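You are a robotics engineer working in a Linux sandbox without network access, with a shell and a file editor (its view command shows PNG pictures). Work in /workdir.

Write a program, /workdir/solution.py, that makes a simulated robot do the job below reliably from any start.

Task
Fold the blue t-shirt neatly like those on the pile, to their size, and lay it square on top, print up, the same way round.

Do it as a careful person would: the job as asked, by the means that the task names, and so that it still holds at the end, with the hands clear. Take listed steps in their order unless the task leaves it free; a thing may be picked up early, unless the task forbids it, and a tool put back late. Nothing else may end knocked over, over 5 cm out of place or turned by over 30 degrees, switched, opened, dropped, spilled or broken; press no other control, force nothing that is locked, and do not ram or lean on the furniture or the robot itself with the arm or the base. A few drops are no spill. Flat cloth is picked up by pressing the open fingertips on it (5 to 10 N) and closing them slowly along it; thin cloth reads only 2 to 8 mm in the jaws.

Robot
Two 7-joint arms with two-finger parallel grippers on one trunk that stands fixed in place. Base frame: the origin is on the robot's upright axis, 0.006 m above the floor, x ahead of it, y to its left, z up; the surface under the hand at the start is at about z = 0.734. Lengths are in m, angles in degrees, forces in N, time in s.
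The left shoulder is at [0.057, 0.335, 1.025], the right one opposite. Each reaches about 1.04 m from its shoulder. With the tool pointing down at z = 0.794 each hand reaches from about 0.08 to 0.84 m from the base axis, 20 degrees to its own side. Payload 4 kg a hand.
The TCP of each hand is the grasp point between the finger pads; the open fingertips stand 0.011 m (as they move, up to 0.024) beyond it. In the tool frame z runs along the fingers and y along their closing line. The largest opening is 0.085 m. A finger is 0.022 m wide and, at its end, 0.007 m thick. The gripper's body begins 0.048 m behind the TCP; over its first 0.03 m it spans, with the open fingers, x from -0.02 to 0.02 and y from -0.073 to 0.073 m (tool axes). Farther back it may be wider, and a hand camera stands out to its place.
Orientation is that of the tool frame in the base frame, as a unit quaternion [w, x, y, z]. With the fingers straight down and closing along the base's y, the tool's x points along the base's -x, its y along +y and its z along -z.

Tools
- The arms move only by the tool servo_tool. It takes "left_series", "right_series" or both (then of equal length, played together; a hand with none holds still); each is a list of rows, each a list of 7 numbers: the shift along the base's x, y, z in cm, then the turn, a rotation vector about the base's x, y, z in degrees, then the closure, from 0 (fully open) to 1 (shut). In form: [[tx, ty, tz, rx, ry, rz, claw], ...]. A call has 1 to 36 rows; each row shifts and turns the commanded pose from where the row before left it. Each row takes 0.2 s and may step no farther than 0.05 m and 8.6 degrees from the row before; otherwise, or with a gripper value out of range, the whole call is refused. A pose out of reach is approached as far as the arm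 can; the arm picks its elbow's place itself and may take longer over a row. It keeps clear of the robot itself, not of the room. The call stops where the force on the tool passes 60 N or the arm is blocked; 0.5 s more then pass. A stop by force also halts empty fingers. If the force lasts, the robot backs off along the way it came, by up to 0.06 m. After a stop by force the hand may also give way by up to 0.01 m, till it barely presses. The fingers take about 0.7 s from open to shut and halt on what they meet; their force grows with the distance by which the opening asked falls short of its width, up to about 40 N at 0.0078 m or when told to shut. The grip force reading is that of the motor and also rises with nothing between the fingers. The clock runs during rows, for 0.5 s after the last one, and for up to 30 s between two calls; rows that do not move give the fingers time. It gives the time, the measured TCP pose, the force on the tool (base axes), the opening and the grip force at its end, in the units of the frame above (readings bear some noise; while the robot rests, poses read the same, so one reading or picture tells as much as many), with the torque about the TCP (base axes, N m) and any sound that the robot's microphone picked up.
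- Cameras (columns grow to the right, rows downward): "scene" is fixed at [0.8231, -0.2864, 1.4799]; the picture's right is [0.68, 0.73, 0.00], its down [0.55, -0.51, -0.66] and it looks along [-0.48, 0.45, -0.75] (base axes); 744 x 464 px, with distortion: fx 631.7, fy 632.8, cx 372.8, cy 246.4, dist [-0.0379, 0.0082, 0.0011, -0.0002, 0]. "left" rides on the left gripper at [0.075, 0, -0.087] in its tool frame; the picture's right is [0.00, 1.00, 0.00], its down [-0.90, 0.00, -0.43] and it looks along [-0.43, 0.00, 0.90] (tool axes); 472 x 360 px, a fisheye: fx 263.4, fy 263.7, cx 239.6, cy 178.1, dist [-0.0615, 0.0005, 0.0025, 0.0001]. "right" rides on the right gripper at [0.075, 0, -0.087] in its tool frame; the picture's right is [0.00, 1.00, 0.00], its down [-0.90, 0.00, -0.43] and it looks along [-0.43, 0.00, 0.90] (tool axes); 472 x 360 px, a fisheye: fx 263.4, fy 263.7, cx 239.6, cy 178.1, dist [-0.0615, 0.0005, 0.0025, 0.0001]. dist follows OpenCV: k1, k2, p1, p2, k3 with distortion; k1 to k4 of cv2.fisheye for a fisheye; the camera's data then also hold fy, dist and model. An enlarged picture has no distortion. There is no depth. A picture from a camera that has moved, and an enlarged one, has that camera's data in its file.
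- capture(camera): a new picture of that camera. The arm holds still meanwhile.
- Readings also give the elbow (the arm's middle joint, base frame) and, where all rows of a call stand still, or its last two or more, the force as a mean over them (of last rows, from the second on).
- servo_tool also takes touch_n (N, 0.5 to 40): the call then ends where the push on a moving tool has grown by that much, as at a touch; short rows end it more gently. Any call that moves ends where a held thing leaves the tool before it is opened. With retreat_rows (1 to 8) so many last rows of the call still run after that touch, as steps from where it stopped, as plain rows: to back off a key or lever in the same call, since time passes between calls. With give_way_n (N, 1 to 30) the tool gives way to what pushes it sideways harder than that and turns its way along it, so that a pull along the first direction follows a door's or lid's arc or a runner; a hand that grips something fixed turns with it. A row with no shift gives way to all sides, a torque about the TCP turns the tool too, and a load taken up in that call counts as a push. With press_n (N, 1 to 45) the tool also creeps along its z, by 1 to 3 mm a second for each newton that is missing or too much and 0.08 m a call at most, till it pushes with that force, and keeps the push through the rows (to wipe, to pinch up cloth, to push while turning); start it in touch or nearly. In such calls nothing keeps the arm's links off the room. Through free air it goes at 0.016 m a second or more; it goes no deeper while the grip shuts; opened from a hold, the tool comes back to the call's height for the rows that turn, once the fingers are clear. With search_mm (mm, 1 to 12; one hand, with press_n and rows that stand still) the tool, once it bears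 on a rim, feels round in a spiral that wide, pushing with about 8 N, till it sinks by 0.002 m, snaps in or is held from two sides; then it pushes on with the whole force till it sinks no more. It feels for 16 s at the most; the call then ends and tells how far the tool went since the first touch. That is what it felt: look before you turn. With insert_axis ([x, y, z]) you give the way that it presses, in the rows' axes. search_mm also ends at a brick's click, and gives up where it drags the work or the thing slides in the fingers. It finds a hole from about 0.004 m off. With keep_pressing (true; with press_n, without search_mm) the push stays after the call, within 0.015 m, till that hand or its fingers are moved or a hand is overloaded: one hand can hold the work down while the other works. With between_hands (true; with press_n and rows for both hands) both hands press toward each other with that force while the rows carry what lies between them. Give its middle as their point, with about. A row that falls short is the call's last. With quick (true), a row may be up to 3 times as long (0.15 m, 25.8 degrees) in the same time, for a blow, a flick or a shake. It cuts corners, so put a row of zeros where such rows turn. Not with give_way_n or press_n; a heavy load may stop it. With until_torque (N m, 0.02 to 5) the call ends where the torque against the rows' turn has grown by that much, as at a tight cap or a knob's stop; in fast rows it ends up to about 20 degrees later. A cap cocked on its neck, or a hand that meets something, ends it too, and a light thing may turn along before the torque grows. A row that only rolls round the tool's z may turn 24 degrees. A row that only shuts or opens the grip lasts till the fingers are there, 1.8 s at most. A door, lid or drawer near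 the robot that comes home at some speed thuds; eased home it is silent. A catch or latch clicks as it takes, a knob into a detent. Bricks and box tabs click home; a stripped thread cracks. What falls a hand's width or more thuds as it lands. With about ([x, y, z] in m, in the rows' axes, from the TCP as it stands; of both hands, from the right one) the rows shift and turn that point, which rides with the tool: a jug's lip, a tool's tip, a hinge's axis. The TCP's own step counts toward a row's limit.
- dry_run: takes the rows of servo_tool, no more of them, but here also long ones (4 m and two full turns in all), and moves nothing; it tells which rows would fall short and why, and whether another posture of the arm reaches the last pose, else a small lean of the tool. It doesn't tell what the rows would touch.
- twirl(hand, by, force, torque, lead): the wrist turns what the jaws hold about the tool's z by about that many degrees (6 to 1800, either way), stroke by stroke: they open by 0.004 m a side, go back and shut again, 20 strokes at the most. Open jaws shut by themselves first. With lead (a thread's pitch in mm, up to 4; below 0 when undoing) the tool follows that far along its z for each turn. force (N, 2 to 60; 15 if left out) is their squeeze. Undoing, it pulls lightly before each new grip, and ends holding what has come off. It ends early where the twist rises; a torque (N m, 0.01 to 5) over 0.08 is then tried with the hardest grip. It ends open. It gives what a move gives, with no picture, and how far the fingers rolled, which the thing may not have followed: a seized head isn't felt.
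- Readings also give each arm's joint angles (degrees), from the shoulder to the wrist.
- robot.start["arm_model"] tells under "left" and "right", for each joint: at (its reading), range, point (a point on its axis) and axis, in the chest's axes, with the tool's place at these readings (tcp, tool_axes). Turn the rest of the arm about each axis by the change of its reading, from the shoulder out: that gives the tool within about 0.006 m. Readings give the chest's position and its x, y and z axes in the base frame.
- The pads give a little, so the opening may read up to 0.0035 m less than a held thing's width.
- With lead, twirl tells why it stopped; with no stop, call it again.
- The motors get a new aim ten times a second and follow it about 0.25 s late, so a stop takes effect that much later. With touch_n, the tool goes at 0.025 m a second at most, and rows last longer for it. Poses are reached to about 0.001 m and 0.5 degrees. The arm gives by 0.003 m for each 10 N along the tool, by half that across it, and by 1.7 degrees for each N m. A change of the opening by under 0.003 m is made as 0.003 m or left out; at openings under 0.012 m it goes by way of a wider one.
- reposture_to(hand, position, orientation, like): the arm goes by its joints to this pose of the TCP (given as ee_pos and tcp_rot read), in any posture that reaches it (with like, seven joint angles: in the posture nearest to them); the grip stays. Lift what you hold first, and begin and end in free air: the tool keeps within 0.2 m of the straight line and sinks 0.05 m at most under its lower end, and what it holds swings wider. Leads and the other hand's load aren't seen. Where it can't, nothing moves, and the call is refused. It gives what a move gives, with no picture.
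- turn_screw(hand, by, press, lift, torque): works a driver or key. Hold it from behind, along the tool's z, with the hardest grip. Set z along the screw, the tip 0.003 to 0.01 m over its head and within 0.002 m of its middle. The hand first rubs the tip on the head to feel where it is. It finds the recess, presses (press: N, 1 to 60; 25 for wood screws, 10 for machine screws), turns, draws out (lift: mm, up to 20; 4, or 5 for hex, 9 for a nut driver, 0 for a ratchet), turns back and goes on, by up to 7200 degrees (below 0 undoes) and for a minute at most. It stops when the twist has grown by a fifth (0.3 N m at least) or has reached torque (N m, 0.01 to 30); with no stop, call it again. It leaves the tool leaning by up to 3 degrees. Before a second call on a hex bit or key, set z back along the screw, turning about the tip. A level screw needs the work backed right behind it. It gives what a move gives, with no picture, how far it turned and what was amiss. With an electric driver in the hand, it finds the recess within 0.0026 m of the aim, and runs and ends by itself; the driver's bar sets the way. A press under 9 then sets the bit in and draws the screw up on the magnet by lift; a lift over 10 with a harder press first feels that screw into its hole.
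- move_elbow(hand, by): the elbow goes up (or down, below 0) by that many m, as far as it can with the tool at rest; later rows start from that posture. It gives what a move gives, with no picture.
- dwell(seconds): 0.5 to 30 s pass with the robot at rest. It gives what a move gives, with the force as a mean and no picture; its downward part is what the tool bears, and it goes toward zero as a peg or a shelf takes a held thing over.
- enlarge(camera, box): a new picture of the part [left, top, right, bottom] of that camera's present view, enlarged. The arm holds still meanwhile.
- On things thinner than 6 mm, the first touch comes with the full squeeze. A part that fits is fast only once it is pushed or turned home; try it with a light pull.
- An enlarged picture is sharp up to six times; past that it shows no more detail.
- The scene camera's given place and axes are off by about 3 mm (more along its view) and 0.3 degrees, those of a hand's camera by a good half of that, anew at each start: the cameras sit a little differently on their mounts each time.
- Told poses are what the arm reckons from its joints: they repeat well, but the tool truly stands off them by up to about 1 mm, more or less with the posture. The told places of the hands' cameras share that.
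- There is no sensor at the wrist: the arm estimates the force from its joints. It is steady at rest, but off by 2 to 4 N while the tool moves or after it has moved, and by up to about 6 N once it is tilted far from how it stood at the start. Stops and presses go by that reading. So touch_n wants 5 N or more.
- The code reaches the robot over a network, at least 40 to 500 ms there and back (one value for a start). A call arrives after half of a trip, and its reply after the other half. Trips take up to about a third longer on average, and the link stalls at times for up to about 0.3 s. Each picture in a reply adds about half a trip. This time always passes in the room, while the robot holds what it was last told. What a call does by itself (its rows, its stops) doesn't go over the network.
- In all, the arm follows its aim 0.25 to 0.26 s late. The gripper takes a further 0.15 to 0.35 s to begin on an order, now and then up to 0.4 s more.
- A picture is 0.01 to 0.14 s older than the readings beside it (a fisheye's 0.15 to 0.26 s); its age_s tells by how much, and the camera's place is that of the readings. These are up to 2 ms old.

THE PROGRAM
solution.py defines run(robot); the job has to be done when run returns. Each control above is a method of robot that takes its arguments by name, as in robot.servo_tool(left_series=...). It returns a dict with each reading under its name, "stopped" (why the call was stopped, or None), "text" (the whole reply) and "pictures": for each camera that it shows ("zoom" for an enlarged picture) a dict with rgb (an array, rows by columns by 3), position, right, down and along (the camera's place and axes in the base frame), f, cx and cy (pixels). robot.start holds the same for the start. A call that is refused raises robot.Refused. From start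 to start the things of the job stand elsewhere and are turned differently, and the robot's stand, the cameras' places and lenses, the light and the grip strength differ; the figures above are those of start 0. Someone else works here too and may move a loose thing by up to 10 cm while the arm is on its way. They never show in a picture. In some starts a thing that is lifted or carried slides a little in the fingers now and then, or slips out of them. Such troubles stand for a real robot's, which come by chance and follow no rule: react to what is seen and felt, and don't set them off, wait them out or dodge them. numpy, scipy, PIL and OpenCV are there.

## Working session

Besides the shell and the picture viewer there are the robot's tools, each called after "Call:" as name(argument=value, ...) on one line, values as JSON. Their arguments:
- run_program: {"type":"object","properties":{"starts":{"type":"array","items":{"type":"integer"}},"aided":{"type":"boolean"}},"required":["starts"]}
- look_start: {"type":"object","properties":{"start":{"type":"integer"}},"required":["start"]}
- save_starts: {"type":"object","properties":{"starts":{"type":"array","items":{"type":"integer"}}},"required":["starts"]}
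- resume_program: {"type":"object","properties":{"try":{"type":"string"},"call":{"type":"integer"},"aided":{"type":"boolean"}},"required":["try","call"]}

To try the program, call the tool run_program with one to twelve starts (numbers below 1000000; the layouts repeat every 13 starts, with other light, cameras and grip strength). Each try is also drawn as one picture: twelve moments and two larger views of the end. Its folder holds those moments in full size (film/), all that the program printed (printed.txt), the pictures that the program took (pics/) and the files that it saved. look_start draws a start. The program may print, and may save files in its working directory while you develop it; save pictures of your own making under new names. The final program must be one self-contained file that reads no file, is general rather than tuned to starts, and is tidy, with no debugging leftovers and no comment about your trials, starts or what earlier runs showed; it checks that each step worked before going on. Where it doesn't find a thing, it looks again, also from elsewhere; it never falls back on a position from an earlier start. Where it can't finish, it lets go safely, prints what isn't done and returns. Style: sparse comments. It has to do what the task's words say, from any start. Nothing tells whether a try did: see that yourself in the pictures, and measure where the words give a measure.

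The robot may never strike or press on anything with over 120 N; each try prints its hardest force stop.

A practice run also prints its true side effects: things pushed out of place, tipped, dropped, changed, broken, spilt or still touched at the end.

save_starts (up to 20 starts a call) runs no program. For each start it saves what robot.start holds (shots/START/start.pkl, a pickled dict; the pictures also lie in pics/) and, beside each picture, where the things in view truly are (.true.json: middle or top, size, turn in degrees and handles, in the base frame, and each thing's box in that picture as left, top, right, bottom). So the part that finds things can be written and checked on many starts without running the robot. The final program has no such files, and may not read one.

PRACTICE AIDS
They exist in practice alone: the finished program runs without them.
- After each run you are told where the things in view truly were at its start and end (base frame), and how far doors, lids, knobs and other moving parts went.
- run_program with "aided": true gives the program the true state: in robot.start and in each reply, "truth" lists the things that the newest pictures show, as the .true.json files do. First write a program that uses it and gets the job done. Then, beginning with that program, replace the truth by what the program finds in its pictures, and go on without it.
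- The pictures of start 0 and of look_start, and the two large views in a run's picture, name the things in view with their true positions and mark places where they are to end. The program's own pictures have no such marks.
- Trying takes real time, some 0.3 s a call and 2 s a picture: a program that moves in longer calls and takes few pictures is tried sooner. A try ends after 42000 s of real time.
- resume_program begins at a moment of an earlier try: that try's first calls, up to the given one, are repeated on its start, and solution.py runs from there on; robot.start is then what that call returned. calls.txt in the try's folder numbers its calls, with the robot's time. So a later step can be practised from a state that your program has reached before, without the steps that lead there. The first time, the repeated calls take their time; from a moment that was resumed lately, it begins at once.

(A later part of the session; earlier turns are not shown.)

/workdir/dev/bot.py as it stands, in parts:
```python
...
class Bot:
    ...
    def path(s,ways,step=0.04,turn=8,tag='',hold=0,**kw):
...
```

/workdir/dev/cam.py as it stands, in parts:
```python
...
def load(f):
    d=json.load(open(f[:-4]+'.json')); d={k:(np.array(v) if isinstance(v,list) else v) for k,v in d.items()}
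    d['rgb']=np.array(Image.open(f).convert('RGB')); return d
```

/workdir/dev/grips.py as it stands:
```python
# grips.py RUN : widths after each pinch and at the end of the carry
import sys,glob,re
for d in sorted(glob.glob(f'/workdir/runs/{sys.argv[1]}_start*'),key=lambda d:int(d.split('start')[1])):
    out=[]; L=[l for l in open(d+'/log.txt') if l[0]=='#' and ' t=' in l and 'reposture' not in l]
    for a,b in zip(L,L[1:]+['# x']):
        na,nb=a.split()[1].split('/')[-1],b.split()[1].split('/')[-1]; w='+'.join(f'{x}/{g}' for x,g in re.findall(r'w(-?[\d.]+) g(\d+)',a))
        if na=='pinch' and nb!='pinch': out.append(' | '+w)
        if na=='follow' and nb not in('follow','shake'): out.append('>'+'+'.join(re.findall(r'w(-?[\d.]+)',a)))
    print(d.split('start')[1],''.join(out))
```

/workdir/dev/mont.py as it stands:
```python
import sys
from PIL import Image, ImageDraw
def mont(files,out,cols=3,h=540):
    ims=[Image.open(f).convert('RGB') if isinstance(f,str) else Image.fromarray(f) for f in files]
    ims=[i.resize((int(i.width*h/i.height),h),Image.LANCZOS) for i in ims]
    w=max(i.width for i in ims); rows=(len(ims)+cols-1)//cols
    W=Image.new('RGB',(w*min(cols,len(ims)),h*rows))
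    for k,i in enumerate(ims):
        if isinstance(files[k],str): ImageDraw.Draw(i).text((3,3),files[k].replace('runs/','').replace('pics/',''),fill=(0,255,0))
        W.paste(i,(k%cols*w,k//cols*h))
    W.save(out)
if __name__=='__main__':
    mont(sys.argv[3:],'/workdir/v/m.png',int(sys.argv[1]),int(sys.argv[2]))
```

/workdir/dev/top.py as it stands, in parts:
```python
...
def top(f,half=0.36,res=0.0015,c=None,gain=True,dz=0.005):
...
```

Call:
run_program(starts=[0,1,3,4,5,6,7,8,9,10,11,12], aided=true)

```text
start 0: the program ran to its end; ended at 264 s after 111 calls; force stops 0; side effects: none; picture: runs/011_start0/film.png
truly, at the start (base frame, m): blue t-shirt middle [0.675, 0.111, 0.76], its own corners (two of the hem, then the upper outer ends) [[0.691, 0.1, 0.735], [0.672, 0.165, 0.735], [0.66, 0.205, 0.739], [0.721, 0.024, 0.735]], the middle of its top edge [0.703, 0.223, 0.735], 24% lying open; folded blue t-shirt middle [0.559, -0.164, 0.765], turned -96.0 degrees; folded blue t-shirt middle [0.569, -0.164, 0.744], turned -99.0 degrees
truly, at the end (base frame, m): blue t-shirt middle [0.576, -0.142, 0.795], its own corners (two of the hem, then the upper outer ends) [[0.651, -0.091, 0.778], [0.643, -0.166, 0.777], [0.636, -0.133, 0.787], [0.617, -0.187, 0.801]], the middle of its top edge [0.686, -0.175, 0.794], 23% lying open

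start 1: the program ran to its end; ended at 237 s after 100 calls; force stops 0; side effects: none; picture: runs/011_start1/film.png
truly, at the start (base frame, m): blue t-shirt middle [0.441, -0.018, 0.773], its own corners (two of the hem, then the upper outer ends) [[0.459, -0.025, 0.749], [0.426, 0.033, 0.749], [0.405, 0.069, 0.753], [0.506, -0.093, 0.748]], the middle of its top edge [0.443, 0.097, 0.749], 24% lying open; folded blue t-shirt middle [0.444, -0.384, 0.779], turned -92.0 degrees; folded blue t-shirt middle [0.455, -0.381, 0.758], turned -95.0 degrees
truly, at the end (base frame, m): blue t-shirt middle [0.587, 0.0, 0.766], its own corners (two of the hem, then the upper outer ends) [[0.712, 0.22, 0.755], [0.515, 0.035, 0.771], [0.645, -0.166, 0.764], [0.51, 0.002, 0.749]], the middle of its top edge [0.618, -0.145, 0.765], 28% lying open
Failure('the shirt could not be spread flat')

start 3: the program ran to its end; ended at 254 s after 114 calls; force stops 0; side effects: none; picture: runs/011_start3/film.png
truly, at the start (base frame, m): blue t-shirt middle [0.636, 0.013, 0.772], its own corners (two of the hem, then the upper outer ends) [[0.654, 0.005, 0.747], [0.624, 0.065, 0.747], [0.604, 0.102, 0.751], [0.697, -0.065, 0.747]], the middle of its top edge [0.644, 0.128, 0.747], 24% lying open; folded blue t-shirt middle [0.563, -0.295, 0.777], turned -69.0 degrees; folded blue t-shirt middle [0.57, -0.291, 0.756], turned -71.0 degrees
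truly, at the end (base frame, m): blue t-shirt middle [0.619, -0.255, 0.807], its own corners (two of the hem, then the upper outer ends) [[0.623, -0.207, 0.789], [0.688, -0.253, 0.758], [0.646, -0.217, 0.821], [0.634, -0.257, 0.808]], the middle of its top edge [0.673, -0.199, 0.834], 25% lying open

start 4: the program ran to its end; ended at 230 s after 95 calls; force stops 0; side effects: none; picture: runs/011_start4/film.png
truly, at the start (base frame, m): blue t-shirt middle [0.605, 0.076, 0.769], its own corners (two of the hem, then the upper outer ends) [[0.622, 0.07, 0.745], [0.587, 0.126, 0.745], [0.565, 0.162, 0.749], [0.672, 0.004, 0.745]], the middle of its top edge [0.602, 0.191, 0.745], 24% lying open; folded blue t-shirt middle [0.579, -0.268, 0.775], turned -117.0 degrees; folded blue t-shirt middle [0.588, -0.265, 0.754], turned -119.0 degrees
truly, at the end (base frame, m): blue t-shirt middle [0.601, 0.138, 0.763], its own corners (two of the hem, then the upper outer ends) [[0.732, 0.349, 0.763], [0.532, 0.156, 0.756], [0.687, -0.013, 0.748], [0.569, 0.095, 0.745]], the middle of its top edge [0.63, 0.004, 0.747], 24% lying open
Failure('the shirt could not be spread flat')

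start 5: the program ran to its end; ended at 243 s after 102 calls; force stops 0; side effects: none; picture: runs/011_start5/film.png
truly, at the start (base frame, m): blue t-shirt middle [0.525, 0.005, 0.766], its own corners (two of the hem, then the upper outer ends) [[0.542, -0.004, 0.741], [0.516, 0.058, 0.741], [0.5, 0.097, 0.745], [0.581, -0.077, 0.741]], the middle of its top edge [0.541, 0.119, 0.741], 24% lying open; folded blue t-shirt middle [0.418, -0.421, 0.771], turned -87.0 degrees; folded blue t-shirt middle [0.431, -0.411, 0.75], turned -90.0 degrees
truly, at the end (base frame, m): blue t-shirt middle [0.609, -0.015, 0.759], its own corners (two of the hem, then the upper outer ends) [[0.737, 0.198, 0.746], [0.561, 0.0, 0.795], [0.652, -0.136, 0.782], [0.502, -0.047, 0.741]], the middle of its top edge [0.604, -0.16, 0.765], 25% lying open
Failure('the shirt could not be spread flat')

start 6: the program ran to its end; ended at 246 s after 107 calls; force stops 0; side effects: none; picture: runs/011_start6/film.png
truly, at the start (base frame, m): blue t-shirt middle [0.589, -0.128, 0.765], its own corners (two of the hem, then the upper outer ends) [[0.602, -0.142, 0.741], [0.598, -0.075, 0.741], [0.595, -0.033, 0.745], [0.614, -0.223, 0.74]], the middle of its top edge [0.641, -0.025, 0.741], 24% lying open; folded blue t-shirt middle [0.52, -0.376, 0.771], turned -87.0 degrees; folded blue t-shirt middle [0.532, -0.367, 0.75], turned -90.0 degrees
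truly, at the end (base frame, m): blue t-shirt middle [0.554, -0.376, 0.802], its own corners (two of the hem, then the upper outer ends) [[0.644, -0.344, 0.757], [0.585, -0.383, 0.782], [0.618, -0.359, 0.803], [0.589, -0.336, 0.784]], the middle of its top edge [0.636, -0.388, 0.808], 23% lying open

start 7: the program ran to its end; ended at 291 s after 104 calls; force stops 0; side effects: none; picture: runs/011_start7/film.png
truly, at the start (base frame, m): blue t-shirt middle [0.629, 0.029, 0.763], its own corners (two of the hem, then the upper outer ends) [[0.642, 0.015, 0.739], [0.638, 0.082, 0.739], [0.634, 0.124, 0.743], [0.656, -0.066, 0.738]], the middle of its top edge [0.68, 0.132, 0.739], 24% lying open; folded blue t-shirt middle [0.611, -0.261, 0.769], turned -114.0 degrees; folded blue t-shirt middle [0.621, -0.258, 0.748], turned -117.0 degrees
truly, at the end (base frame, m): blue t-shirt middle [0.746, 0.165, 0.755], its own corners (two of the hem, then the upper outer ends) [[0.846, 0.389, 0.748], [0.68, 0.172, 0.752], [0.773, -0.023, 0.74], [0.661, 0.172, 0.739]], the middle of its top edge [0.753, 0.028, 0.749], 27% lying open
Failure('the shirt could not be spread flat')

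start 8: the program ran to its end; ended at 273 s after 106 calls; force stops 0; side effects: none; picture: runs/011_start8/film.png
truly, at the start (base frame, m): blue t-shirt middle [0.67, 0.009, 0.76], its own corners (two of the hem, then the upper outer ends) [[0.686, -0.001, 0.736], [0.664, 0.063, 0.736], [0.65, 0.102, 0.74], [0.72, -0.076, 0.735]], the middle of its top edge [0.693, 0.122, 0.736], 24% lying open; folded blue t-shirt middle [0.663, -0.336, 0.766], turned -80.0 degrees; folded blue t-shirt middle [0.674, -0.324, 0.744], turned -82.0 degrees
truly, at the end (base frame, m): blue t-shirt middle [0.659, -0.336, 0.793], its own corners (two of the hem, then the upper outer ends) [[0.749, -0.26, 0.78], [0.749, -0.343, 0.783], [0.673, -0.335, 0.791], [0.67, -0.319, 0.781]], the middle of its top edge [0.766, -0.318, 0.792], 25% lying open

start 9: the program ran to its end; ended at 293 s after 130 calls; force stops 0; side effects: none; picture: runs/011_start9/film.png
truly, at the start (base frame, m): blue t-shirt middle [0.622, 0.173, 0.77], its own corners (two of the hem, then the upper outer ends) [[0.641, 0.175, 0.745], [0.583, 0.21, 0.745], [0.547, 0.231, 0.749], [0.715, 0.14, 0.745]], the middle of its top edge [0.567, 0.273, 0.745], 24% lying open; folded blue t-shirt middle [0.616, -0.202, 0.775], turned -84.0 degrees; folded blue t-shirt middle [0.625, -0.198, 0.754], turned -86.0 degrees
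truly, at the end (base frame, m): blue t-shirt middle [0.617, -0.194, 0.804], its own corners (two of the hem, then the upper outer ends) [[0.644, -0.131, 0.807], [0.707, -0.231, 0.802], [0.633, -0.178, 0.814], [0.675, -0.231, 0.799]], the middle of its top edge [0.735, -0.182, 0.78], 25% lying open

start 10: the program ran to its end; ended at 276 s after 114 calls; force stops 0; side effects: shop shirt is still touched; picture: runs/011_start10/film.png
truly, at the start (base frame, m): blue t-shirt middle [0.626, -0.236, 0.773], its own corners (two of the hem, then the upper outer ends) [[0.644, -0.235, 0.749], [0.59, -0.197, 0.749], [0.555, -0.173, 0.753], [0.716, -0.276, 0.749]], the middle of its top edge [0.578, -0.132, 0.749], 24% lying open
truly, at the end (base frame, m): blue t-shirt middle [0.617, 0.003, 0.756], its own corners (two of the hem, then the upper outer ends) [[0.579, 0.218, 0.758], [0.679, 0.208, 0.764], [0.591, -0.086, 0.764], [0.61, -0.069, 0.779]], the middle of its top edge [0.613, -0.183, 0.754], 50% lying open
Slipped('the cloth is not in the fingers')

start 11: the program ran to its end; ended at 267 s after 117 calls; force stops 0; side effects: none; picture: runs/011_start11/film.png
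truly, at the start (base frame, m): blue t-shirt middle [0.622, -0.132, 0.757], its own corners (two of the hem, then the upper outer ends) [[0.639, -0.139, 0.732], [0.605, -0.081, 0.732], [0.583, -0.045, 0.736], [0.688, -0.205, 0.732]], the middle of its top edge [0.621, -0.017, 0.732], 24% lying open; folded blue t-shirt middle [0.56, -0.452, 0.762], turned -71.0 degrees; folded blue t-shirt middle [0.568, -0.447, 0.741], turned -73.0 degrees
truly, at the end (base frame, m): blue t-shirt middle [0.59, -0.437, 0.797], its own corners (two of the hem, then the upper outer ends) [[0.64, -0.359, 0.774], [0.657, -0.426, 0.777], [0.643, -0.454, 0.793], [0.59, -0.391, 0.789]], the middle of its top edge [0.652, -0.438, 0.817], 23% lying open

start 12: the program ran to its end; ended at 254 s after 109 calls; force stops 0; side effects: none; picture: runs/011_start12/film.png
truly, at the start (base frame, m): blue t-shirt middle [0.623, -0.055, 0.76], its own corners (two of the hem, then the upper outer ends) [[0.64, -0.062, 0.735], [0.609, -0.003, 0.736], [0.589, 0.034, 0.74], [0.686, -0.131, 0.735]], the middle of its top edge [0.628, 0.06, 0.736], 24% lying open; folded blue t-shirt middle [0.688, -0.302, 0.765], turned -94.0 degrees; folded blue t-shirt middle [0.698, -0.304, 0.744], turned -97.0 degrees
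truly, at the end (base frame, m): blue t-shirt middle [0.693, -0.293, 0.794], its own corners (two of the hem, then the upper outer ends) [[0.783, -0.261, 0.792], [0.78, -0.37, 0.785], [0.707, -0.272, 0.793], [0.707, -0.343, 0.797]], the middle of its top edge [0.81, -0.302, 0.778], 25% lying open
```

```bash
cd /workdir && cat > dev/seq.py <<'E'
# seq.py RUN size first last starts... : one row of top views per start (captures of find/look)
import sys,glob,json,os; sys.path.insert(0,'/workdir/dev')
import numpy as np
from top import top; from mont import mont
run,h,a,b=sys.argv[1],int(sys.argv[2]),sys.argv[3],sys.argv[4]; a=int(a); b=None if b=='e' else int(b)
S=sys.argv[5:] or sorted((d.split('start')[1] for d in glob.glob(f'/workdir/runs/{run}_start*')),key=int)
half=float(os.environ.get('H',0.3)); W=os.environ.get('W','find'); rows=[]
import re
for s in S:
    fs=[f for f in sorted(glob.glob(f'/workdir/runs/{run}_start{s}/caps/*.png')) if 'scene' not in f and re.search(W,json.load(open(f[:-4]+'.json'))['who'])][a:b]
    rows.append([top(f,half,2*half/h,dz=float(os.environ.get('DZ',0.005))) for f in fs])
n=max(map(len,rows)); rows=[r for r in rows if r]
mont([im for r in rows for im in r+[np.zeros((h,h,3),np.uint8)]*(n-len(r))],'/workdir/v/m.png',int(os.environ.get('C',n)),h)
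E
python3 dev/seq.py 011 250 1 5 && C=8 python3 dev/seq.py 011 240 1 5
```

```text
(no output)
```

View /workdir/v/m.png

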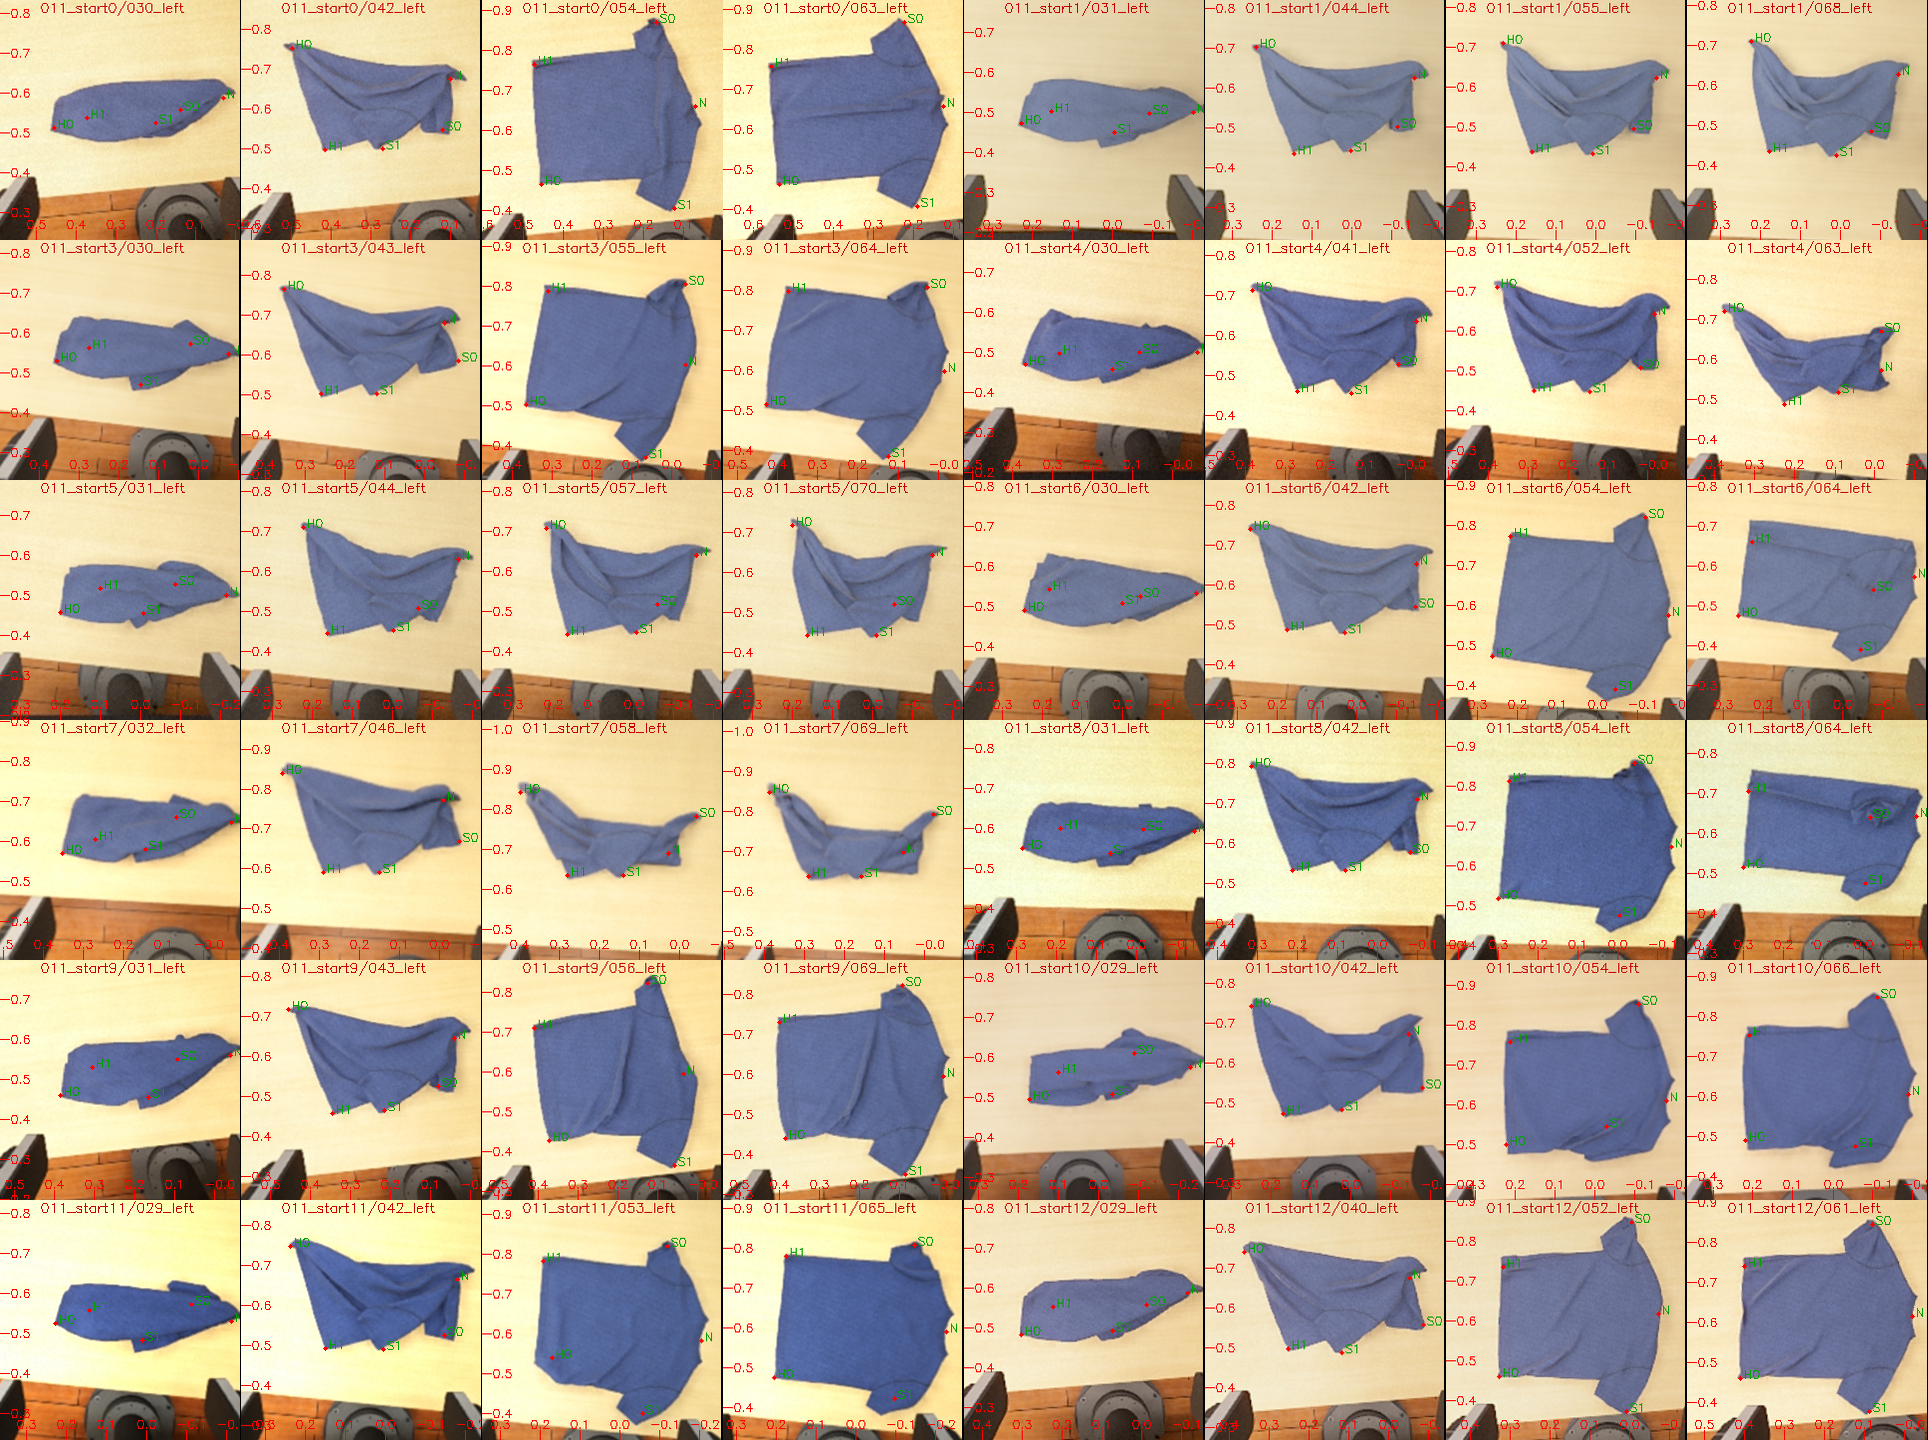

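```bash
cd /workdir && fs=""; for s in 0 8 12 9 3 11 6; do fs="$fs $(python3 - <<E
import glob,json
F=sorted(glob.glob('runs/011_start$s/caps/*.json')); W=[(f[:-5]+'.png',json.load(open(f))['who']) for f in F]
a=[f for f,w in W if w.startswith('find')]; b=[f for f,w in W if w.startswith('look')]
print(*a[-2:],*b)
E
)"; done; H=0.24 DZ=0.012 python3 dev/top.py 8 245 $fs; for s in 0 8 12 9 3 11 6 10; do echo $s $(grep -h "^{'\|^strip\|^parcel\|^pile" runs/011_start$s/log.txt | sed -E 's/([0-9]\.[0-9]{3})[0-9]+/\1/g'); done; python3 dev/grips.py 011
```

```text
0 {'slack': 0.025, 'dip': 0, 'skew': 0, 'half': 'hem2', 'drag': 0.09, 'closure': 0.5} pile 0.033 [ 0.558 -0.159] -6.404 0.222 0.184 strip -0.002 0.430 -0.008 parcel [0.627 0.23 ] 99.964 0.222 0.166 0.885 pile [ 0.559 -0.16 ] -6.442 0.222 0.181
8 {'slack': 0.025, 'dip': 0, 'skew': 16, 'half': 'hem2', 'drag': 0.09, 'closure': 0.5} pile 0.037 [ 0.661 -0.336] 10.102 0.222 0.183 strip -0.003 0.427 -0.004 parcel [ 0.642 -0.03 ] 85.418 0.221 0.170 0.912 pile [ 0.66 -0.336] 10.406 0.221 0.180
12 {'slack': 0.025, 'dip': 0, 'skew': 0, 'half': 'hem2', 'drag': 0.09, 'closure': 0.6} pile 0.035 [ 0.686 -0.297] -4.033 0.222 0.183 strip -0.002 0.433 -0.004 parcel [0.604 0.077] 94.747 0.223 0.181 0.884 pile [ 0.685 -0.298] -3.885 0.222 0.180
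9 {'slack': 0.025, 'dip': 0, 'skew': 0, 'half': 'hem1', 'drag': 0.09, 'closure': 0.5} pile 0.035 [ 0.618 -0.2 ] 6.326 0.225 0.185 strip -0.004 0.431 -0.006 parcel [0.585 0.088] 92.568 0.230 0.169 0.874 pile [ 0.617 -0.201] 6.746 0.224 0.182
3 {'slack': 0.025, 'dip': 12, 'skew': 0, 'half': 'col1', 'drag': 0.09, 'closure': 0.5} pile 0.037 [ 0.562 -0.292] 21.069 0.226 0.185 strip -0.004 0.431 0.003 parcel [0.647 0.302] 80.476 0.233 0.163 0.858 pile [ 0.562 -0.293] 21.141 0.224 0.182
11 {'slack': 0.025, 'dip': 12, 'skew': 16, 'half': 'col1', 'drag': 0.09, 'closure': 0.5} pile 0.034 [ 0.558 -0.449] 18.974 0.223 0.183 strip -0.004 0.430 0.003 parcel [0.622 0.083] 84.217 0.229 0.167 0.873 pile [ 0.558 -0.45 ] 19.128 0.221 0.181
6 {'slack': 0.025, 'dip': 12, 'skew': 0, 'half': 'col2', 'drag': 0.09, 'closure': 0.6} pile 0.031 [ 0.521 -0.375] 2.499 0.223 0.185 strip -0.002 0.433 0.003 parcel [0.614 0.139] 81.530 0.214 0.142 0.816 pile [ 0.521 -0.376] 2.801 0.224 0.181
10 {'slack': 0.025, 'dip': 12, 'skew': 8, 'half': 'col2', 'drag': 0.09, 'closure': 0.5} pile 0.033 [ 0.64 -0.678] 27.564 0.226 0.184 strip -0.002 0.437 6.199e-05
0  | 4.1/11>4.1 | 4.9/7+5.7/8>4.3+5.7 | 4.1/10+3.5/40>3.5+3.5 | 2.7/10>2.7 | 3.2/13+2.7/19>3.2+2.7 | 2.7/10+3.5/11>2.7+3.5 | 2.7/40+2.4/6>2.7+2.4 | 2.4/40>1.9
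1  | 5.7/3>3.5 | 5.1/5+4.9/10>5.1+4.3 | 4.1/25+3.5/25>4.1+3.5 | 4.9/25+3.5/25>4.3+3.2 | 4.1/25+6.5/6>4.1+5.9 | 3.2/25+6.7/9>3.2+6.5 | 3.2/6+5.1/10>3.2+4.3
3  | 3.9/8>3.9 | 3.9/4+4.5/16>3.9+4.5 | 2.8/27+3.9/7>2.8+3.9 | 2.5/4>1.7 | 2.8/25+3.6/9>2.8+3.6 | 3.1/4+2.5/26>3.1+2.5 | 2.8/18>2.8 | 2.0/26>2.0
4  | 4.1/10>4.1 | 3.7/16+3.7/38>3.7+3.7 | 3.1/39+3.7/39>3.1+3.7 | 3.1/39+7.5/12>3.1+7.1 | 4.1/8+6.5/6>4.1+4.1 | 2.7/39+6.1/13>2.7+4.8 | 3.1/7+3.7/39>3.1+3.7
5  | 3.6/29>3.6 | 4.0/29+4.4/29>3.6+4.4 | 4.8/5+4.0/29>4.4+4.0 | 3.2/28+4.4/29>2.8+4.4 | 3.6/9+4.4/9>3.6+4.4 | 5.6/4+6.0/11>3.6+4.8 | 4.8/7+3.6/29>4.4+3.6
6  | 4.0/11>4.0 | 4.0/44+3.2/43>4.0+3.2 | 2.5/44+3.2/8>2.5+2.9 | 3.6/17+2.5/30>3.2+2.5 | 3.6/15+2.9/19>3.6+2.9 | 2.9/19+2.1/6>2.9+2.1 | 2.9/44>2.9
7  | 4.4/11>4.4 | 3.2/45+4.1/45>3.2+4.1 | 4.1/45+5.3/8>4.1+4.8 | 4.8/16+3.2/45>4.4+3.2 | 4.4/45+3.2/45>4.4+3.2 | 5.3/6+4.8/32>4.8+4.8 | 4.4/42+4.8/45>4.1+4.8
8  | 4.0/15>4.0 | 4.8/9+3.6/40>4.4+3.6 | 4.0/11+2.8/18>3.6+2.8 | 2.8/40+4.0/40>2.8+4.0 | 2.8/39+4.0/13>2.8+4.4 | 3.6/40+3.2/6>3.6+2.8 | 5.2/40>4.8
9  | 4.7/8>4.5 | 6.5/4+4.0/22>3.5+4.0 | 3.5/6+4.0/7>3.2+3.5 | 4.0/6+4.0/8>3.5+3.5 | 3.5/9+3.5/7>3.2+3.5 | 3.5/5+3.5/7>3.5+3.5 | 2.7/5+2.7/2>2.7+2.0 | 4.0/5>3.5 | 8.0/7>4.7
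10  | 3.6/33>4.0 | 2.9/8+4.4/4>2.3+4.4 | 4.0/8+3.6/7>3.6+3.6 | 3.6/33+2.3/7>3.6+2.0 | 4.0/11+2.3/8>4.0+2.0 | 4.0/11+2.0/33>4.0+2.0 | 4.4/10+3.2/4>4.0+3.2 | 3.2/5+4.0/7>2.9+4.0 | 0.0/26+4.8/17
11  | 4.5/5>4.5 | 4.8/8+6.7/3>3.9+4.5 | 5.3/5+3.6/8>4.8+3.6 | 3.1/4+3.9/7>3.1+3.9 | 3.1/7+3.1/21>3.1+2.8 | 3.1/4+3.6/8>3.1+3.6 | 2.8/4>2.8 | 3.1/21>3.1
12  | 4.3/11>4.1 | 4.1/36+3.5/35>3.5+3.5 | 3.2/11+4.3/7>3.2+3.5 | 3.2/11>3.2 | 3.5/11+2.3/36>3.5+2.3 | 2.9/11+3.2/36>2.9+3.2 | 3.5/6+4.1/36>3.2+3.5 | 6.4/8>6.1
```

View /workdir/v/m.png

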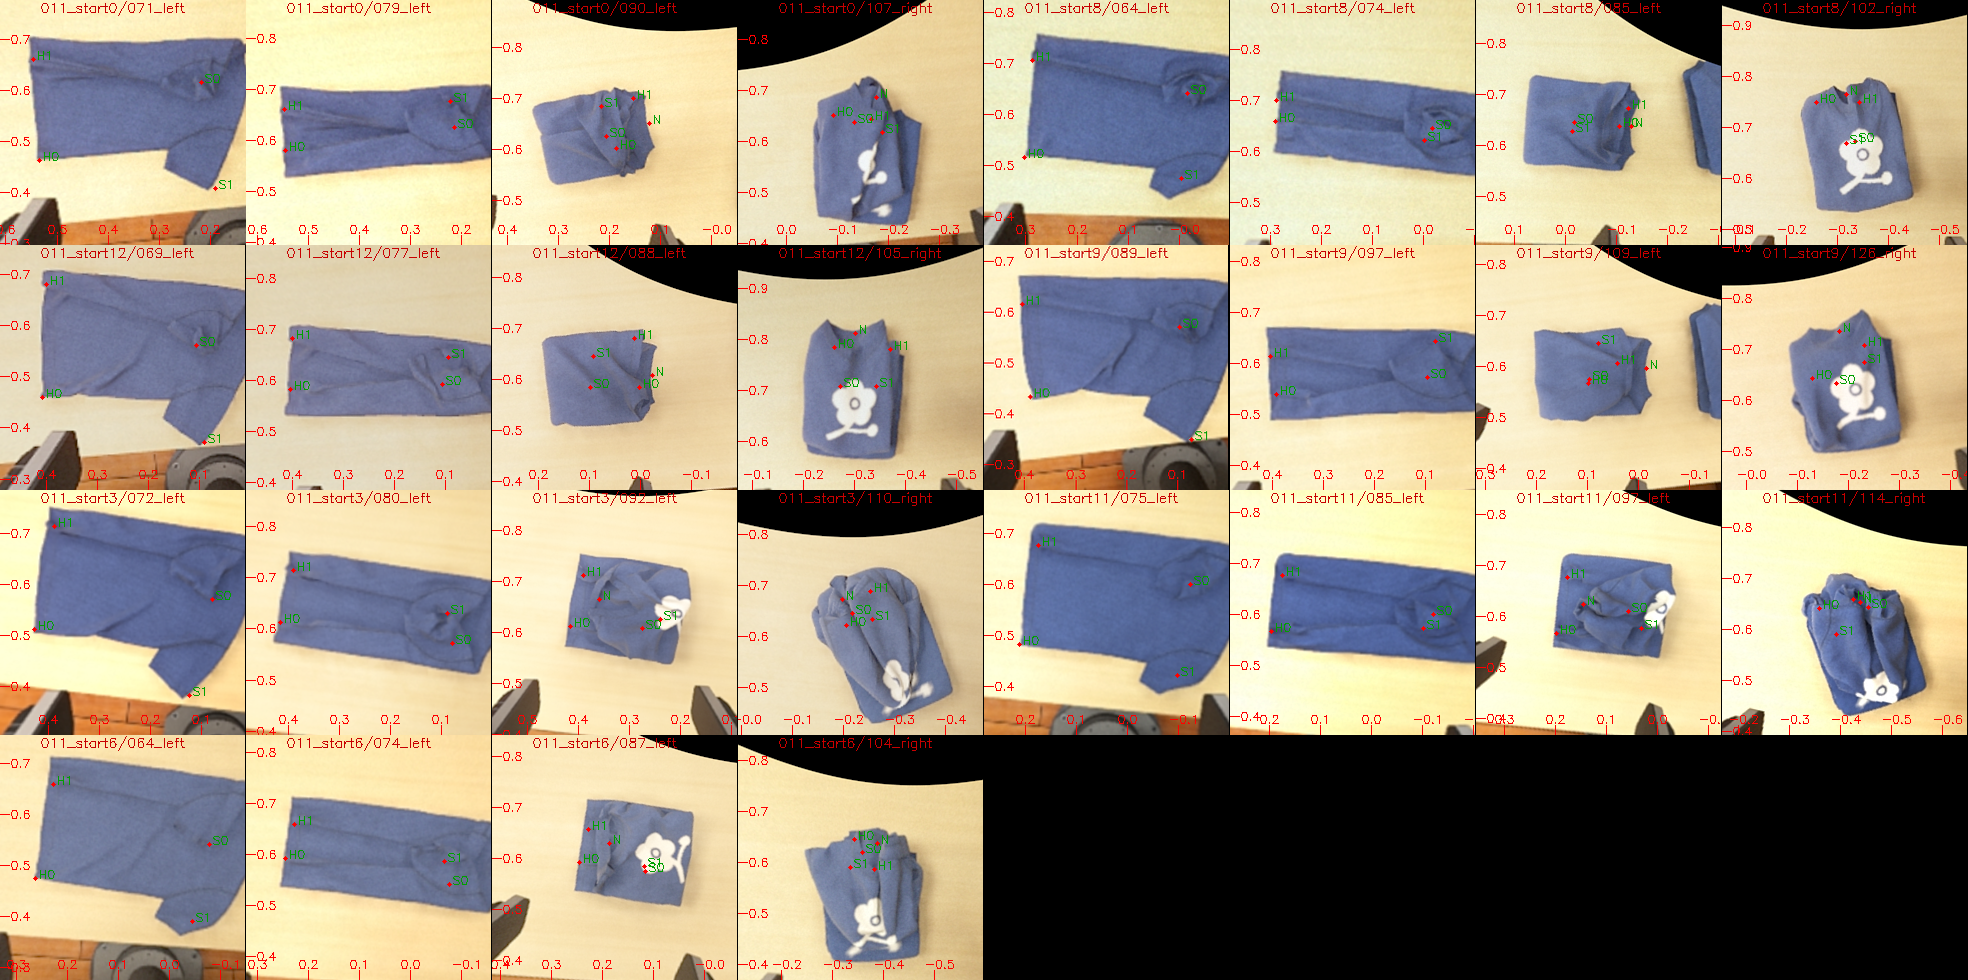

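```bash
cd /workdir && fs=""; for s in 8 12 9 11; do fs="$fs $(python3 - <<E
import glob,json
F=sorted(glob.glob('runs/011_start$s/caps/*.json')); W=[(f[:-5]+'.png',json.load(open(f))['who']) for f in F]
a=[f for f,w in W if w=='stack/view']; b=[f for f,w in W if w.startswith('look')]
print(a[0],a[2],W[-1][0],b[-1])
E
)"; done; python3 dev/mont.py 4 310 $fs; tail -22 runs/011_start12/log.txt | cut -c1-200
```

```text
#91 stack/look t=217.3 real=2181 e-0.29 
#92 cap right stack/look/view ([[0.584, 0.003, 0.747], [0.681, 0.013, 0.754], [0.584, 0.098, 0.758], [0.646, 0.092, 0.75]], [0.609, -0.022, 0.736], 0.24)
pile [ 0.685 -0.298] -3.8850280668866617 0.22238626681009097 0.1807140192644893
stack 6 [(185, array([12.,  4.])), (185, array([10.,  1.])), (185, array([11.,  1.])), (185, array([13.,  0.])), (185, array([19.,  0.])), (86, array([31.,  1.])), (86, array([26.,  1.])), (86, array(
#93 stack/pinch t=220.8 real=2184 R[0.59  0.184 0.899] F[-1  0  0] w55.7 g0 e-0.05 
#94 stack/pinch t=223.0 real=2219 R[0.59  0.187 0.763] F[-1 -3  3] w56.0 g0 e-0.02 
#95 stack/pinch t=224.5 real=2257 R[0.591 0.187 0.762] F[-1 -3  6] w56.0 g1 e-0.02 
offsets [6.7] [10]
#96 stack/pinch t=226.3 real=2313 R[0.592 0.162 0.765] F[-5  1  3] w6.4 g8 e-0.03 
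#97 stack/follow t=233.2 real=2449 R[ 0.833 -0.309  1.056] F[-1  0  2] w5.5 g5 e-0.26 
#98 cap scene stack/view ([[0.809, -0.269, 0.823], [0.825, -0.344, 0.833], [0.845, -0.278, 0.928], [0.85, -0.345, 0.918]], [0.862, -0.304, 0.814], 0.11)
#99 cap left stack/view ([[0.819, -0.268, 0.822], [0.835, -0.345, 0.832], [0.849, -0.277, 0.928], [0.855, -0.345, 0.918]], [0.872, -0.304, 0.815], 0.11)
#100 stack/follow t=238.3 real=2536 R[ 0.586 -0.292  0.803] F[ 0 -2  0] w6.1 g6 e-0.34 
#101 cap scene stack/view ([[0.786, -0.261, 0.795], [0.785, -0.368, 0.788], [0.709, -0.272, 0.793], [0.71, -0.343, 0.796]], [0.813, -0.302, 0.781], 0.24)
#102 stack/release t=243.2 real=2586 R[ 0.601 -0.294  0.943] F[-3 -2  0] w42.9 g0 e-0.23 
#103 look t=245.4 real=2588 R[ 0.63  -0.302  1.082] F[-2 -1 -2] w85.3 g0 e-0.41 
#104 look t=246.6 real=2589 e-0.41 
#105 cap right look/view ([[0.783, -0.261, 0.792], [0.78, -0.37, 0.785], [0.707, -0.272, 0.793], [0.707, -0.343, 0.797]], [0.81, -0.302, 0.778], 0.25)
#106 park t=249.9 real=2591 L[0.492 0.103 1.268] F[ 2 -1  2] w85.3 g0 R[ 0.5   -0.231  1.27 ] F[-2  0  1] w85.3 g0 e-0.35 
#107 park/raise_elbow/reposture t=252.9 real=2593 R[ 0.5   -0.23   1.269] F[-3 -2 -1] w85.3 g0 e-0.33 
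#108 cap right view ([[0.783, -0.261, 0.792], [0.78, -0.37, 0.785], [0.707, -0.272, 0.793], [0.707, -0.343, 0.797]], [0.81, -0.302, 0.778], 0.25)
#109 cap scene view ([[0.783, -0.261, 0.792], [0.78, -0.37, 0.785], [0.707, -0.272, 0.793], [0.707, -0.343, 0.797]], [0.81, -0.302, 0.778], 0.25)
```

View /workdir/v/m.png

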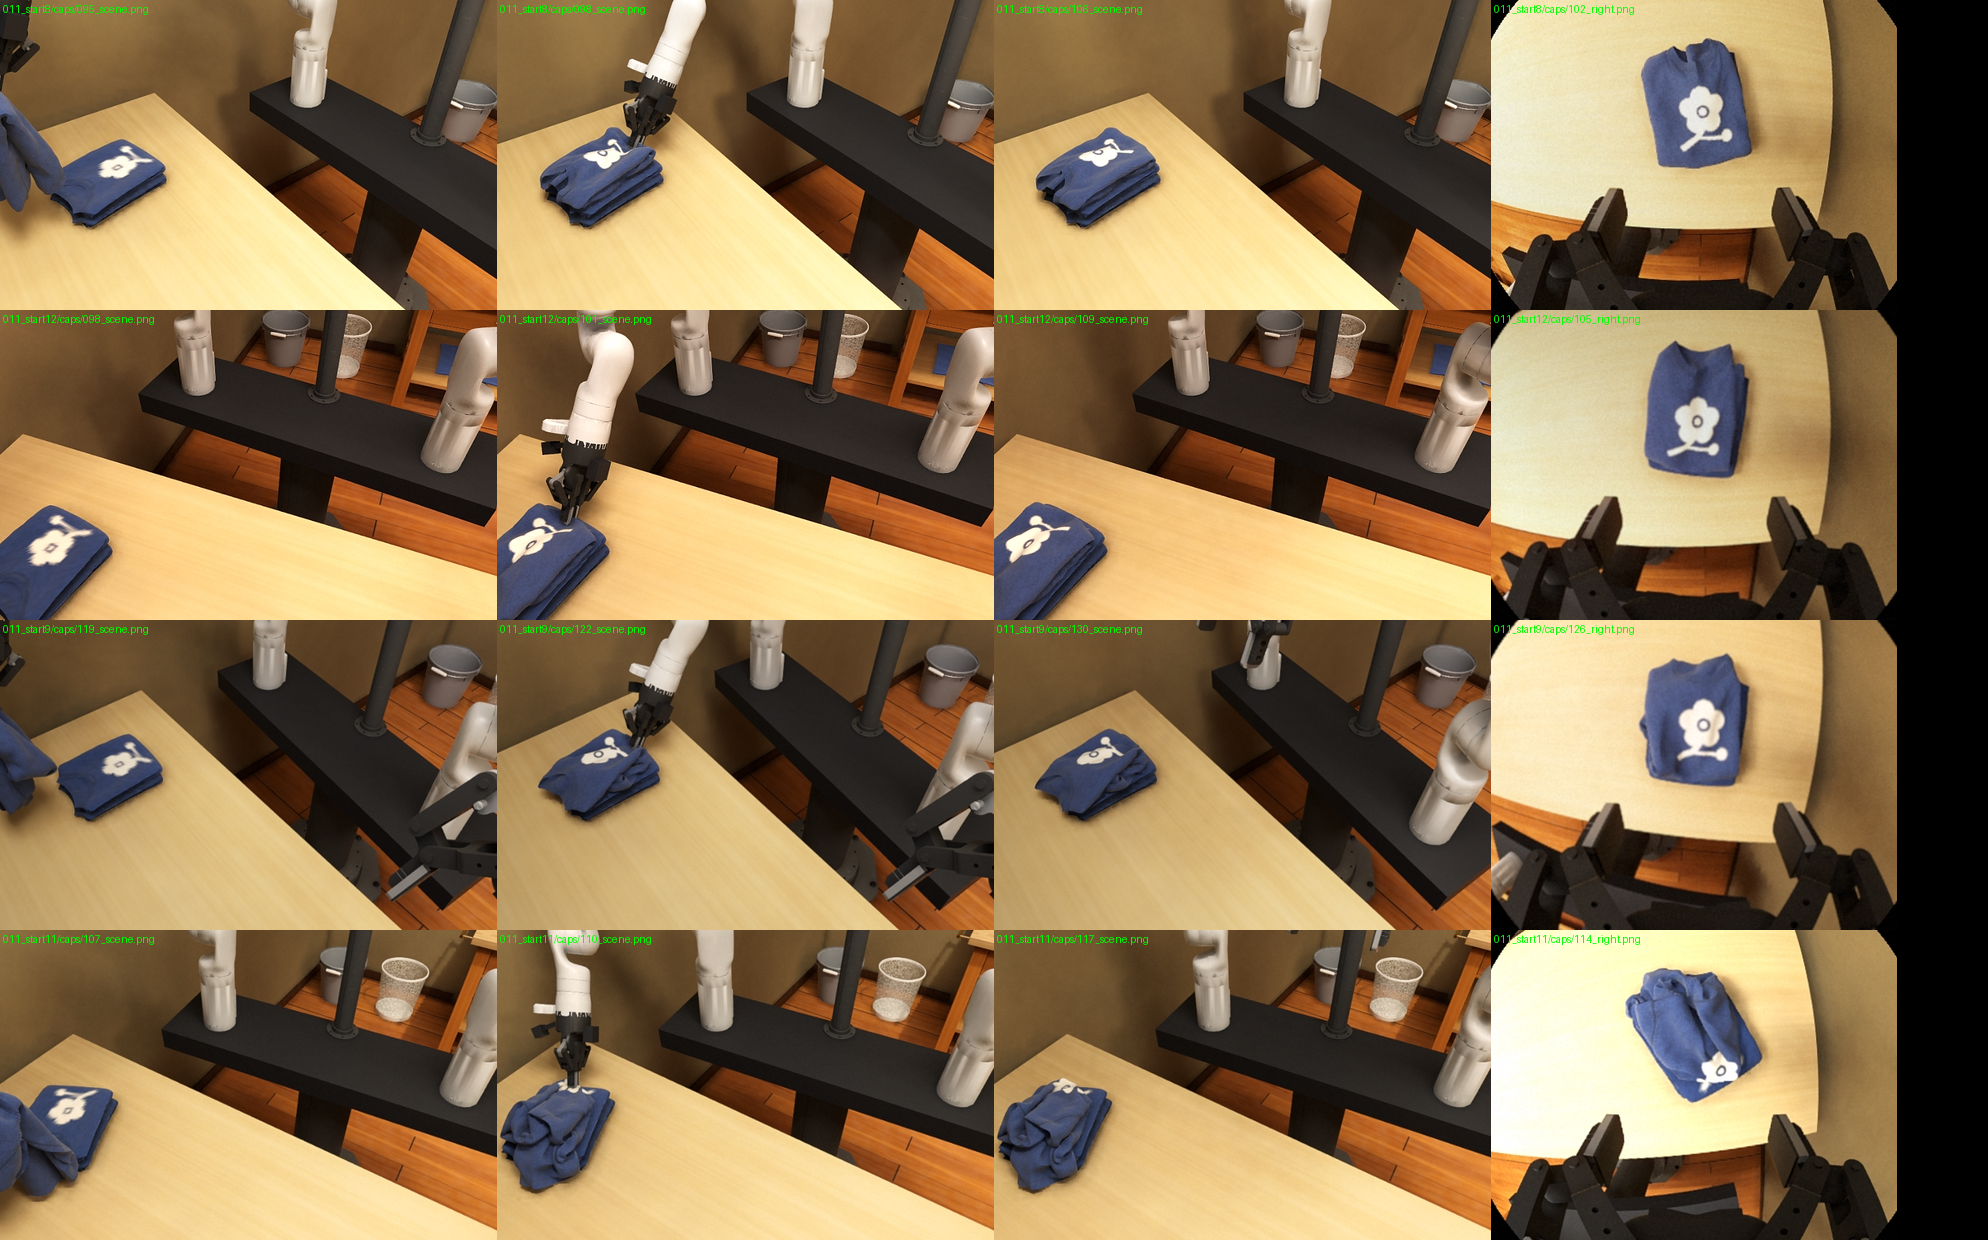

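```bash
cd /workdir && r(){ echo runs/011_start$1/caps/$2_left.png; }; H=0.2 DZ=0.012 python3 dev/top.py 4 490 $(r 0 090) $(r 8 085) $(r 12 088) $(r 9 109); cp v/m.png v/a.png; H=0.27 python3 dev/top.py 4 490 $(r 0 079) $(r 8 074) $(r 12 077) $(r 11 085) $(r 0 063) $(r 8 054) $(r 6 054) $(r 11 065); python3 -c "
from PIL import Image
a,b=Image.open('v/a.png'),Image.open('v/m.png'); w=Image.new('RGB',(a.width,a.height+b.height)); w.paste(a,(0,0)); w.paste(b,(0,a.height)); w.save('v/m.png')"; for s in 0 8 12 9 3 11 6; do echo $s $(grep -A5 "^stack" runs/011_start$s/log.txt | tail -4 | sed -E 's/^#.*real=[0-9]+ //; s/ e-?0.[0-9]+//') z=$(grep -m1 "^0.7" runs/011_start$s/log.txt | cut -c1-6); done; for s in 0 8 12; do grep -A12 "^strip" runs/011_start$s/log.txt | grep -v "park\|reposture\|step_aside\|look" | sed -E 's/^#.*real=[0-9]+ //; s/ e-?0.[0-9]+//' | tail -n +2; done
```

```text
0 R[0.592 0.336 0.763] F[2 0 3] w55.1 g0 R[0.591 0.336 0.761] F[2 0 6] w55.1 g0 offsets [5.6] [45] R[0.596 0.31 0.764] F[0 3 5] w2.4 g40 z=0.7341
8 R[0.648 0.08 0.762] F[ 0 -1 2] w55.6 g0 R[0.649 0.081 0.761] F[-1 -2 5] w56.0 g2 offsets [6.] [7] R[0.645 0.055 0.765] F[-1 2 5] w5.2 g40 z=0.7343
12 R[0.59 0.187 0.763] F[-1 -3 3] w56.0 g0 R[0.591 0.187 0.762] F[-1 -3 6] w56.0 g1 offsets [6.7] [10] R[0.592 0.162 0.765] F[-5 1 3] w6.4 g8 z=0.7342
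9 R[0.576 0.204 0.773] F[ 1 -1 0] w55.5 g0 R[0.576 0.204 0.769] F[ 0 -2 6] w56.0 g2 offsets [3.7] [11] R[0.576 0.178 0.774] F[0 2 5] w8.0 g7 z=0.7444
3 R[0.615 0.186 0.908] F[-1 -1 2] w55.2 g0 R[0.613 0.189 0.778] F[0 0 3] w55.2 g0 R[0.613 0.19 0.776] F[-2 0 6] w55.2 g0 offsets [8.] [40] z=0.7461
11 R[ 0.609 -0.031 0.758] F[0 1 2] w56.0 g0 R[ 0.609 -0.031 0.757] F[-2 0 5] w56.3 g1 offsets [5.6] [4] R[ 0.612 -0.004 0.761] F[-1 -3 4] w3.1 g21 z=0.7316
6 R[0.597 0.034 0.768] F[ 1 -2 3] w55.7 g0 R[0.597 0.034 0.767] F[ 1 -2 5] w56.0 g1 offsets [7.2] [4] R[0.601 0.059 0.771] F[ 0 -2 4] w2.9 g44 z=0.7398
work 82 {'left': (194, array([15.,  4.]), array([-2., 10.])), 'right': (237, array([33., 51.]), array([13., 37.]))}
L[0.662 0.547 0.899] F[-1  0  0] w42.4 g0 R[0.525 0.512 0.887] F[1 0 1] w42.9 g0 
L[0.66  0.547 0.762] F[ 0 -1  3] w42.4 g1 R[0.524 0.514 0.775] F[1 0 1] w42.9 g0 
L[0.661 0.548 0.761] F[-1 -1  6] w42.9 g1 R[0.523 0.514 0.764] F[ 0 -1  1] w42.9 g0 
offsets [ 3.3 -7.4] [15, 60]
L[0.667 0.527 0.763] F[ 0 -2  6] w2.7 g40 R[0.541 0.503 0.762] F[0 0 0] w2.4 g6 
L[0.696 0.172 0.778] F[-1  1  2] w2.7 g39 R[0.572 0.152 0.782] F[ 0 -2  2] w2.4 g5 
L[0.698 0.183 0.916] F[ 0  0 -1] w29.7 g0 R[0.572 0.164 0.92 ] F[ 1 -1  1] w29.7 g0 
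work 18 {'left': (176, array([ 2., -0.]), array([13., -8.])), 'right': (190, array([31.,  5.]), array([23., 42.]))}
L[0.732 0.281 0.897] F[-1  0  1] w42.8 g0 R[0.596 0.281 0.895] F[ 0 -2 -1] w42.4 g0 
L[0.732 0.277 0.76 ] F[-1  0  3] w42.8 g0 R[0.595 0.285 0.763] F[0 1 2] w42.4 g0 
L[0.733 0.276 0.76 ] F[-2  0  6] w43.2 g1 R[0.595 0.285 0.763] F[0 0 6] w42.8 g0 
offsets [3.6 4.2] [2, 32]
L[0.731 0.258 0.762] F[-2  1  5] w3.6 g40 R[0.598 0.266 0.764] F[-1 -1  4] w3.2 g6 
L[ 0.696 -0.089  0.78 ] F[ 0 -1 -1] w3.6 g40 R[ 0.573 -0.099  0.776] F[ 1 -2  0] w2.8 g6 
L[ 0.699 -0.078  0.915] F[-1  0  0] w29.6 g0 R[ 0.574 -0.088  0.914] F[ 0 -1 -1] w30.0 g0 
work 17 {'left': (182, array([3., 0.]), array([2., 4.])), 'right': (205, array([40., 19.]), array([22., 40.]))}
L[0.674 0.402 0.901] F[ 2 -1  1] w42.9 g0 R[0.535 0.394 0.893] F[-3 -2 -2] w43.2 g0 
L[0.674 0.402 0.762] F[1 0 6] w42.9 g0 R[0.534 0.396 0.761] F[-1 -3 -1] w43.2 g0 
L[0.674 0.402 0.762] F[1 0 6] w42.9 g0 R[0.534 0.396 0.759] F[ 0 -5  6] w43.5 g1 
offsets [5.4 1.8] [3, 44]
L[0.676 0.381 0.764] F[1 2 3] w3.5 g6 R[0.543 0.377 0.76 ] F[-2 -3  8] w4.1 g36 
L[0.666 0.019 0.78 ] F[2 1 2] w3.2 g6 R[0.538 0.007 0.774] F[ 1 -3  1] w3.5 g36 
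L[0.668 0.029 0.918] F[ 0 -1  1] w30.4 g0 R[0.538 0.018 0.911] F[-2 -3  0] w29.6 g0 
```

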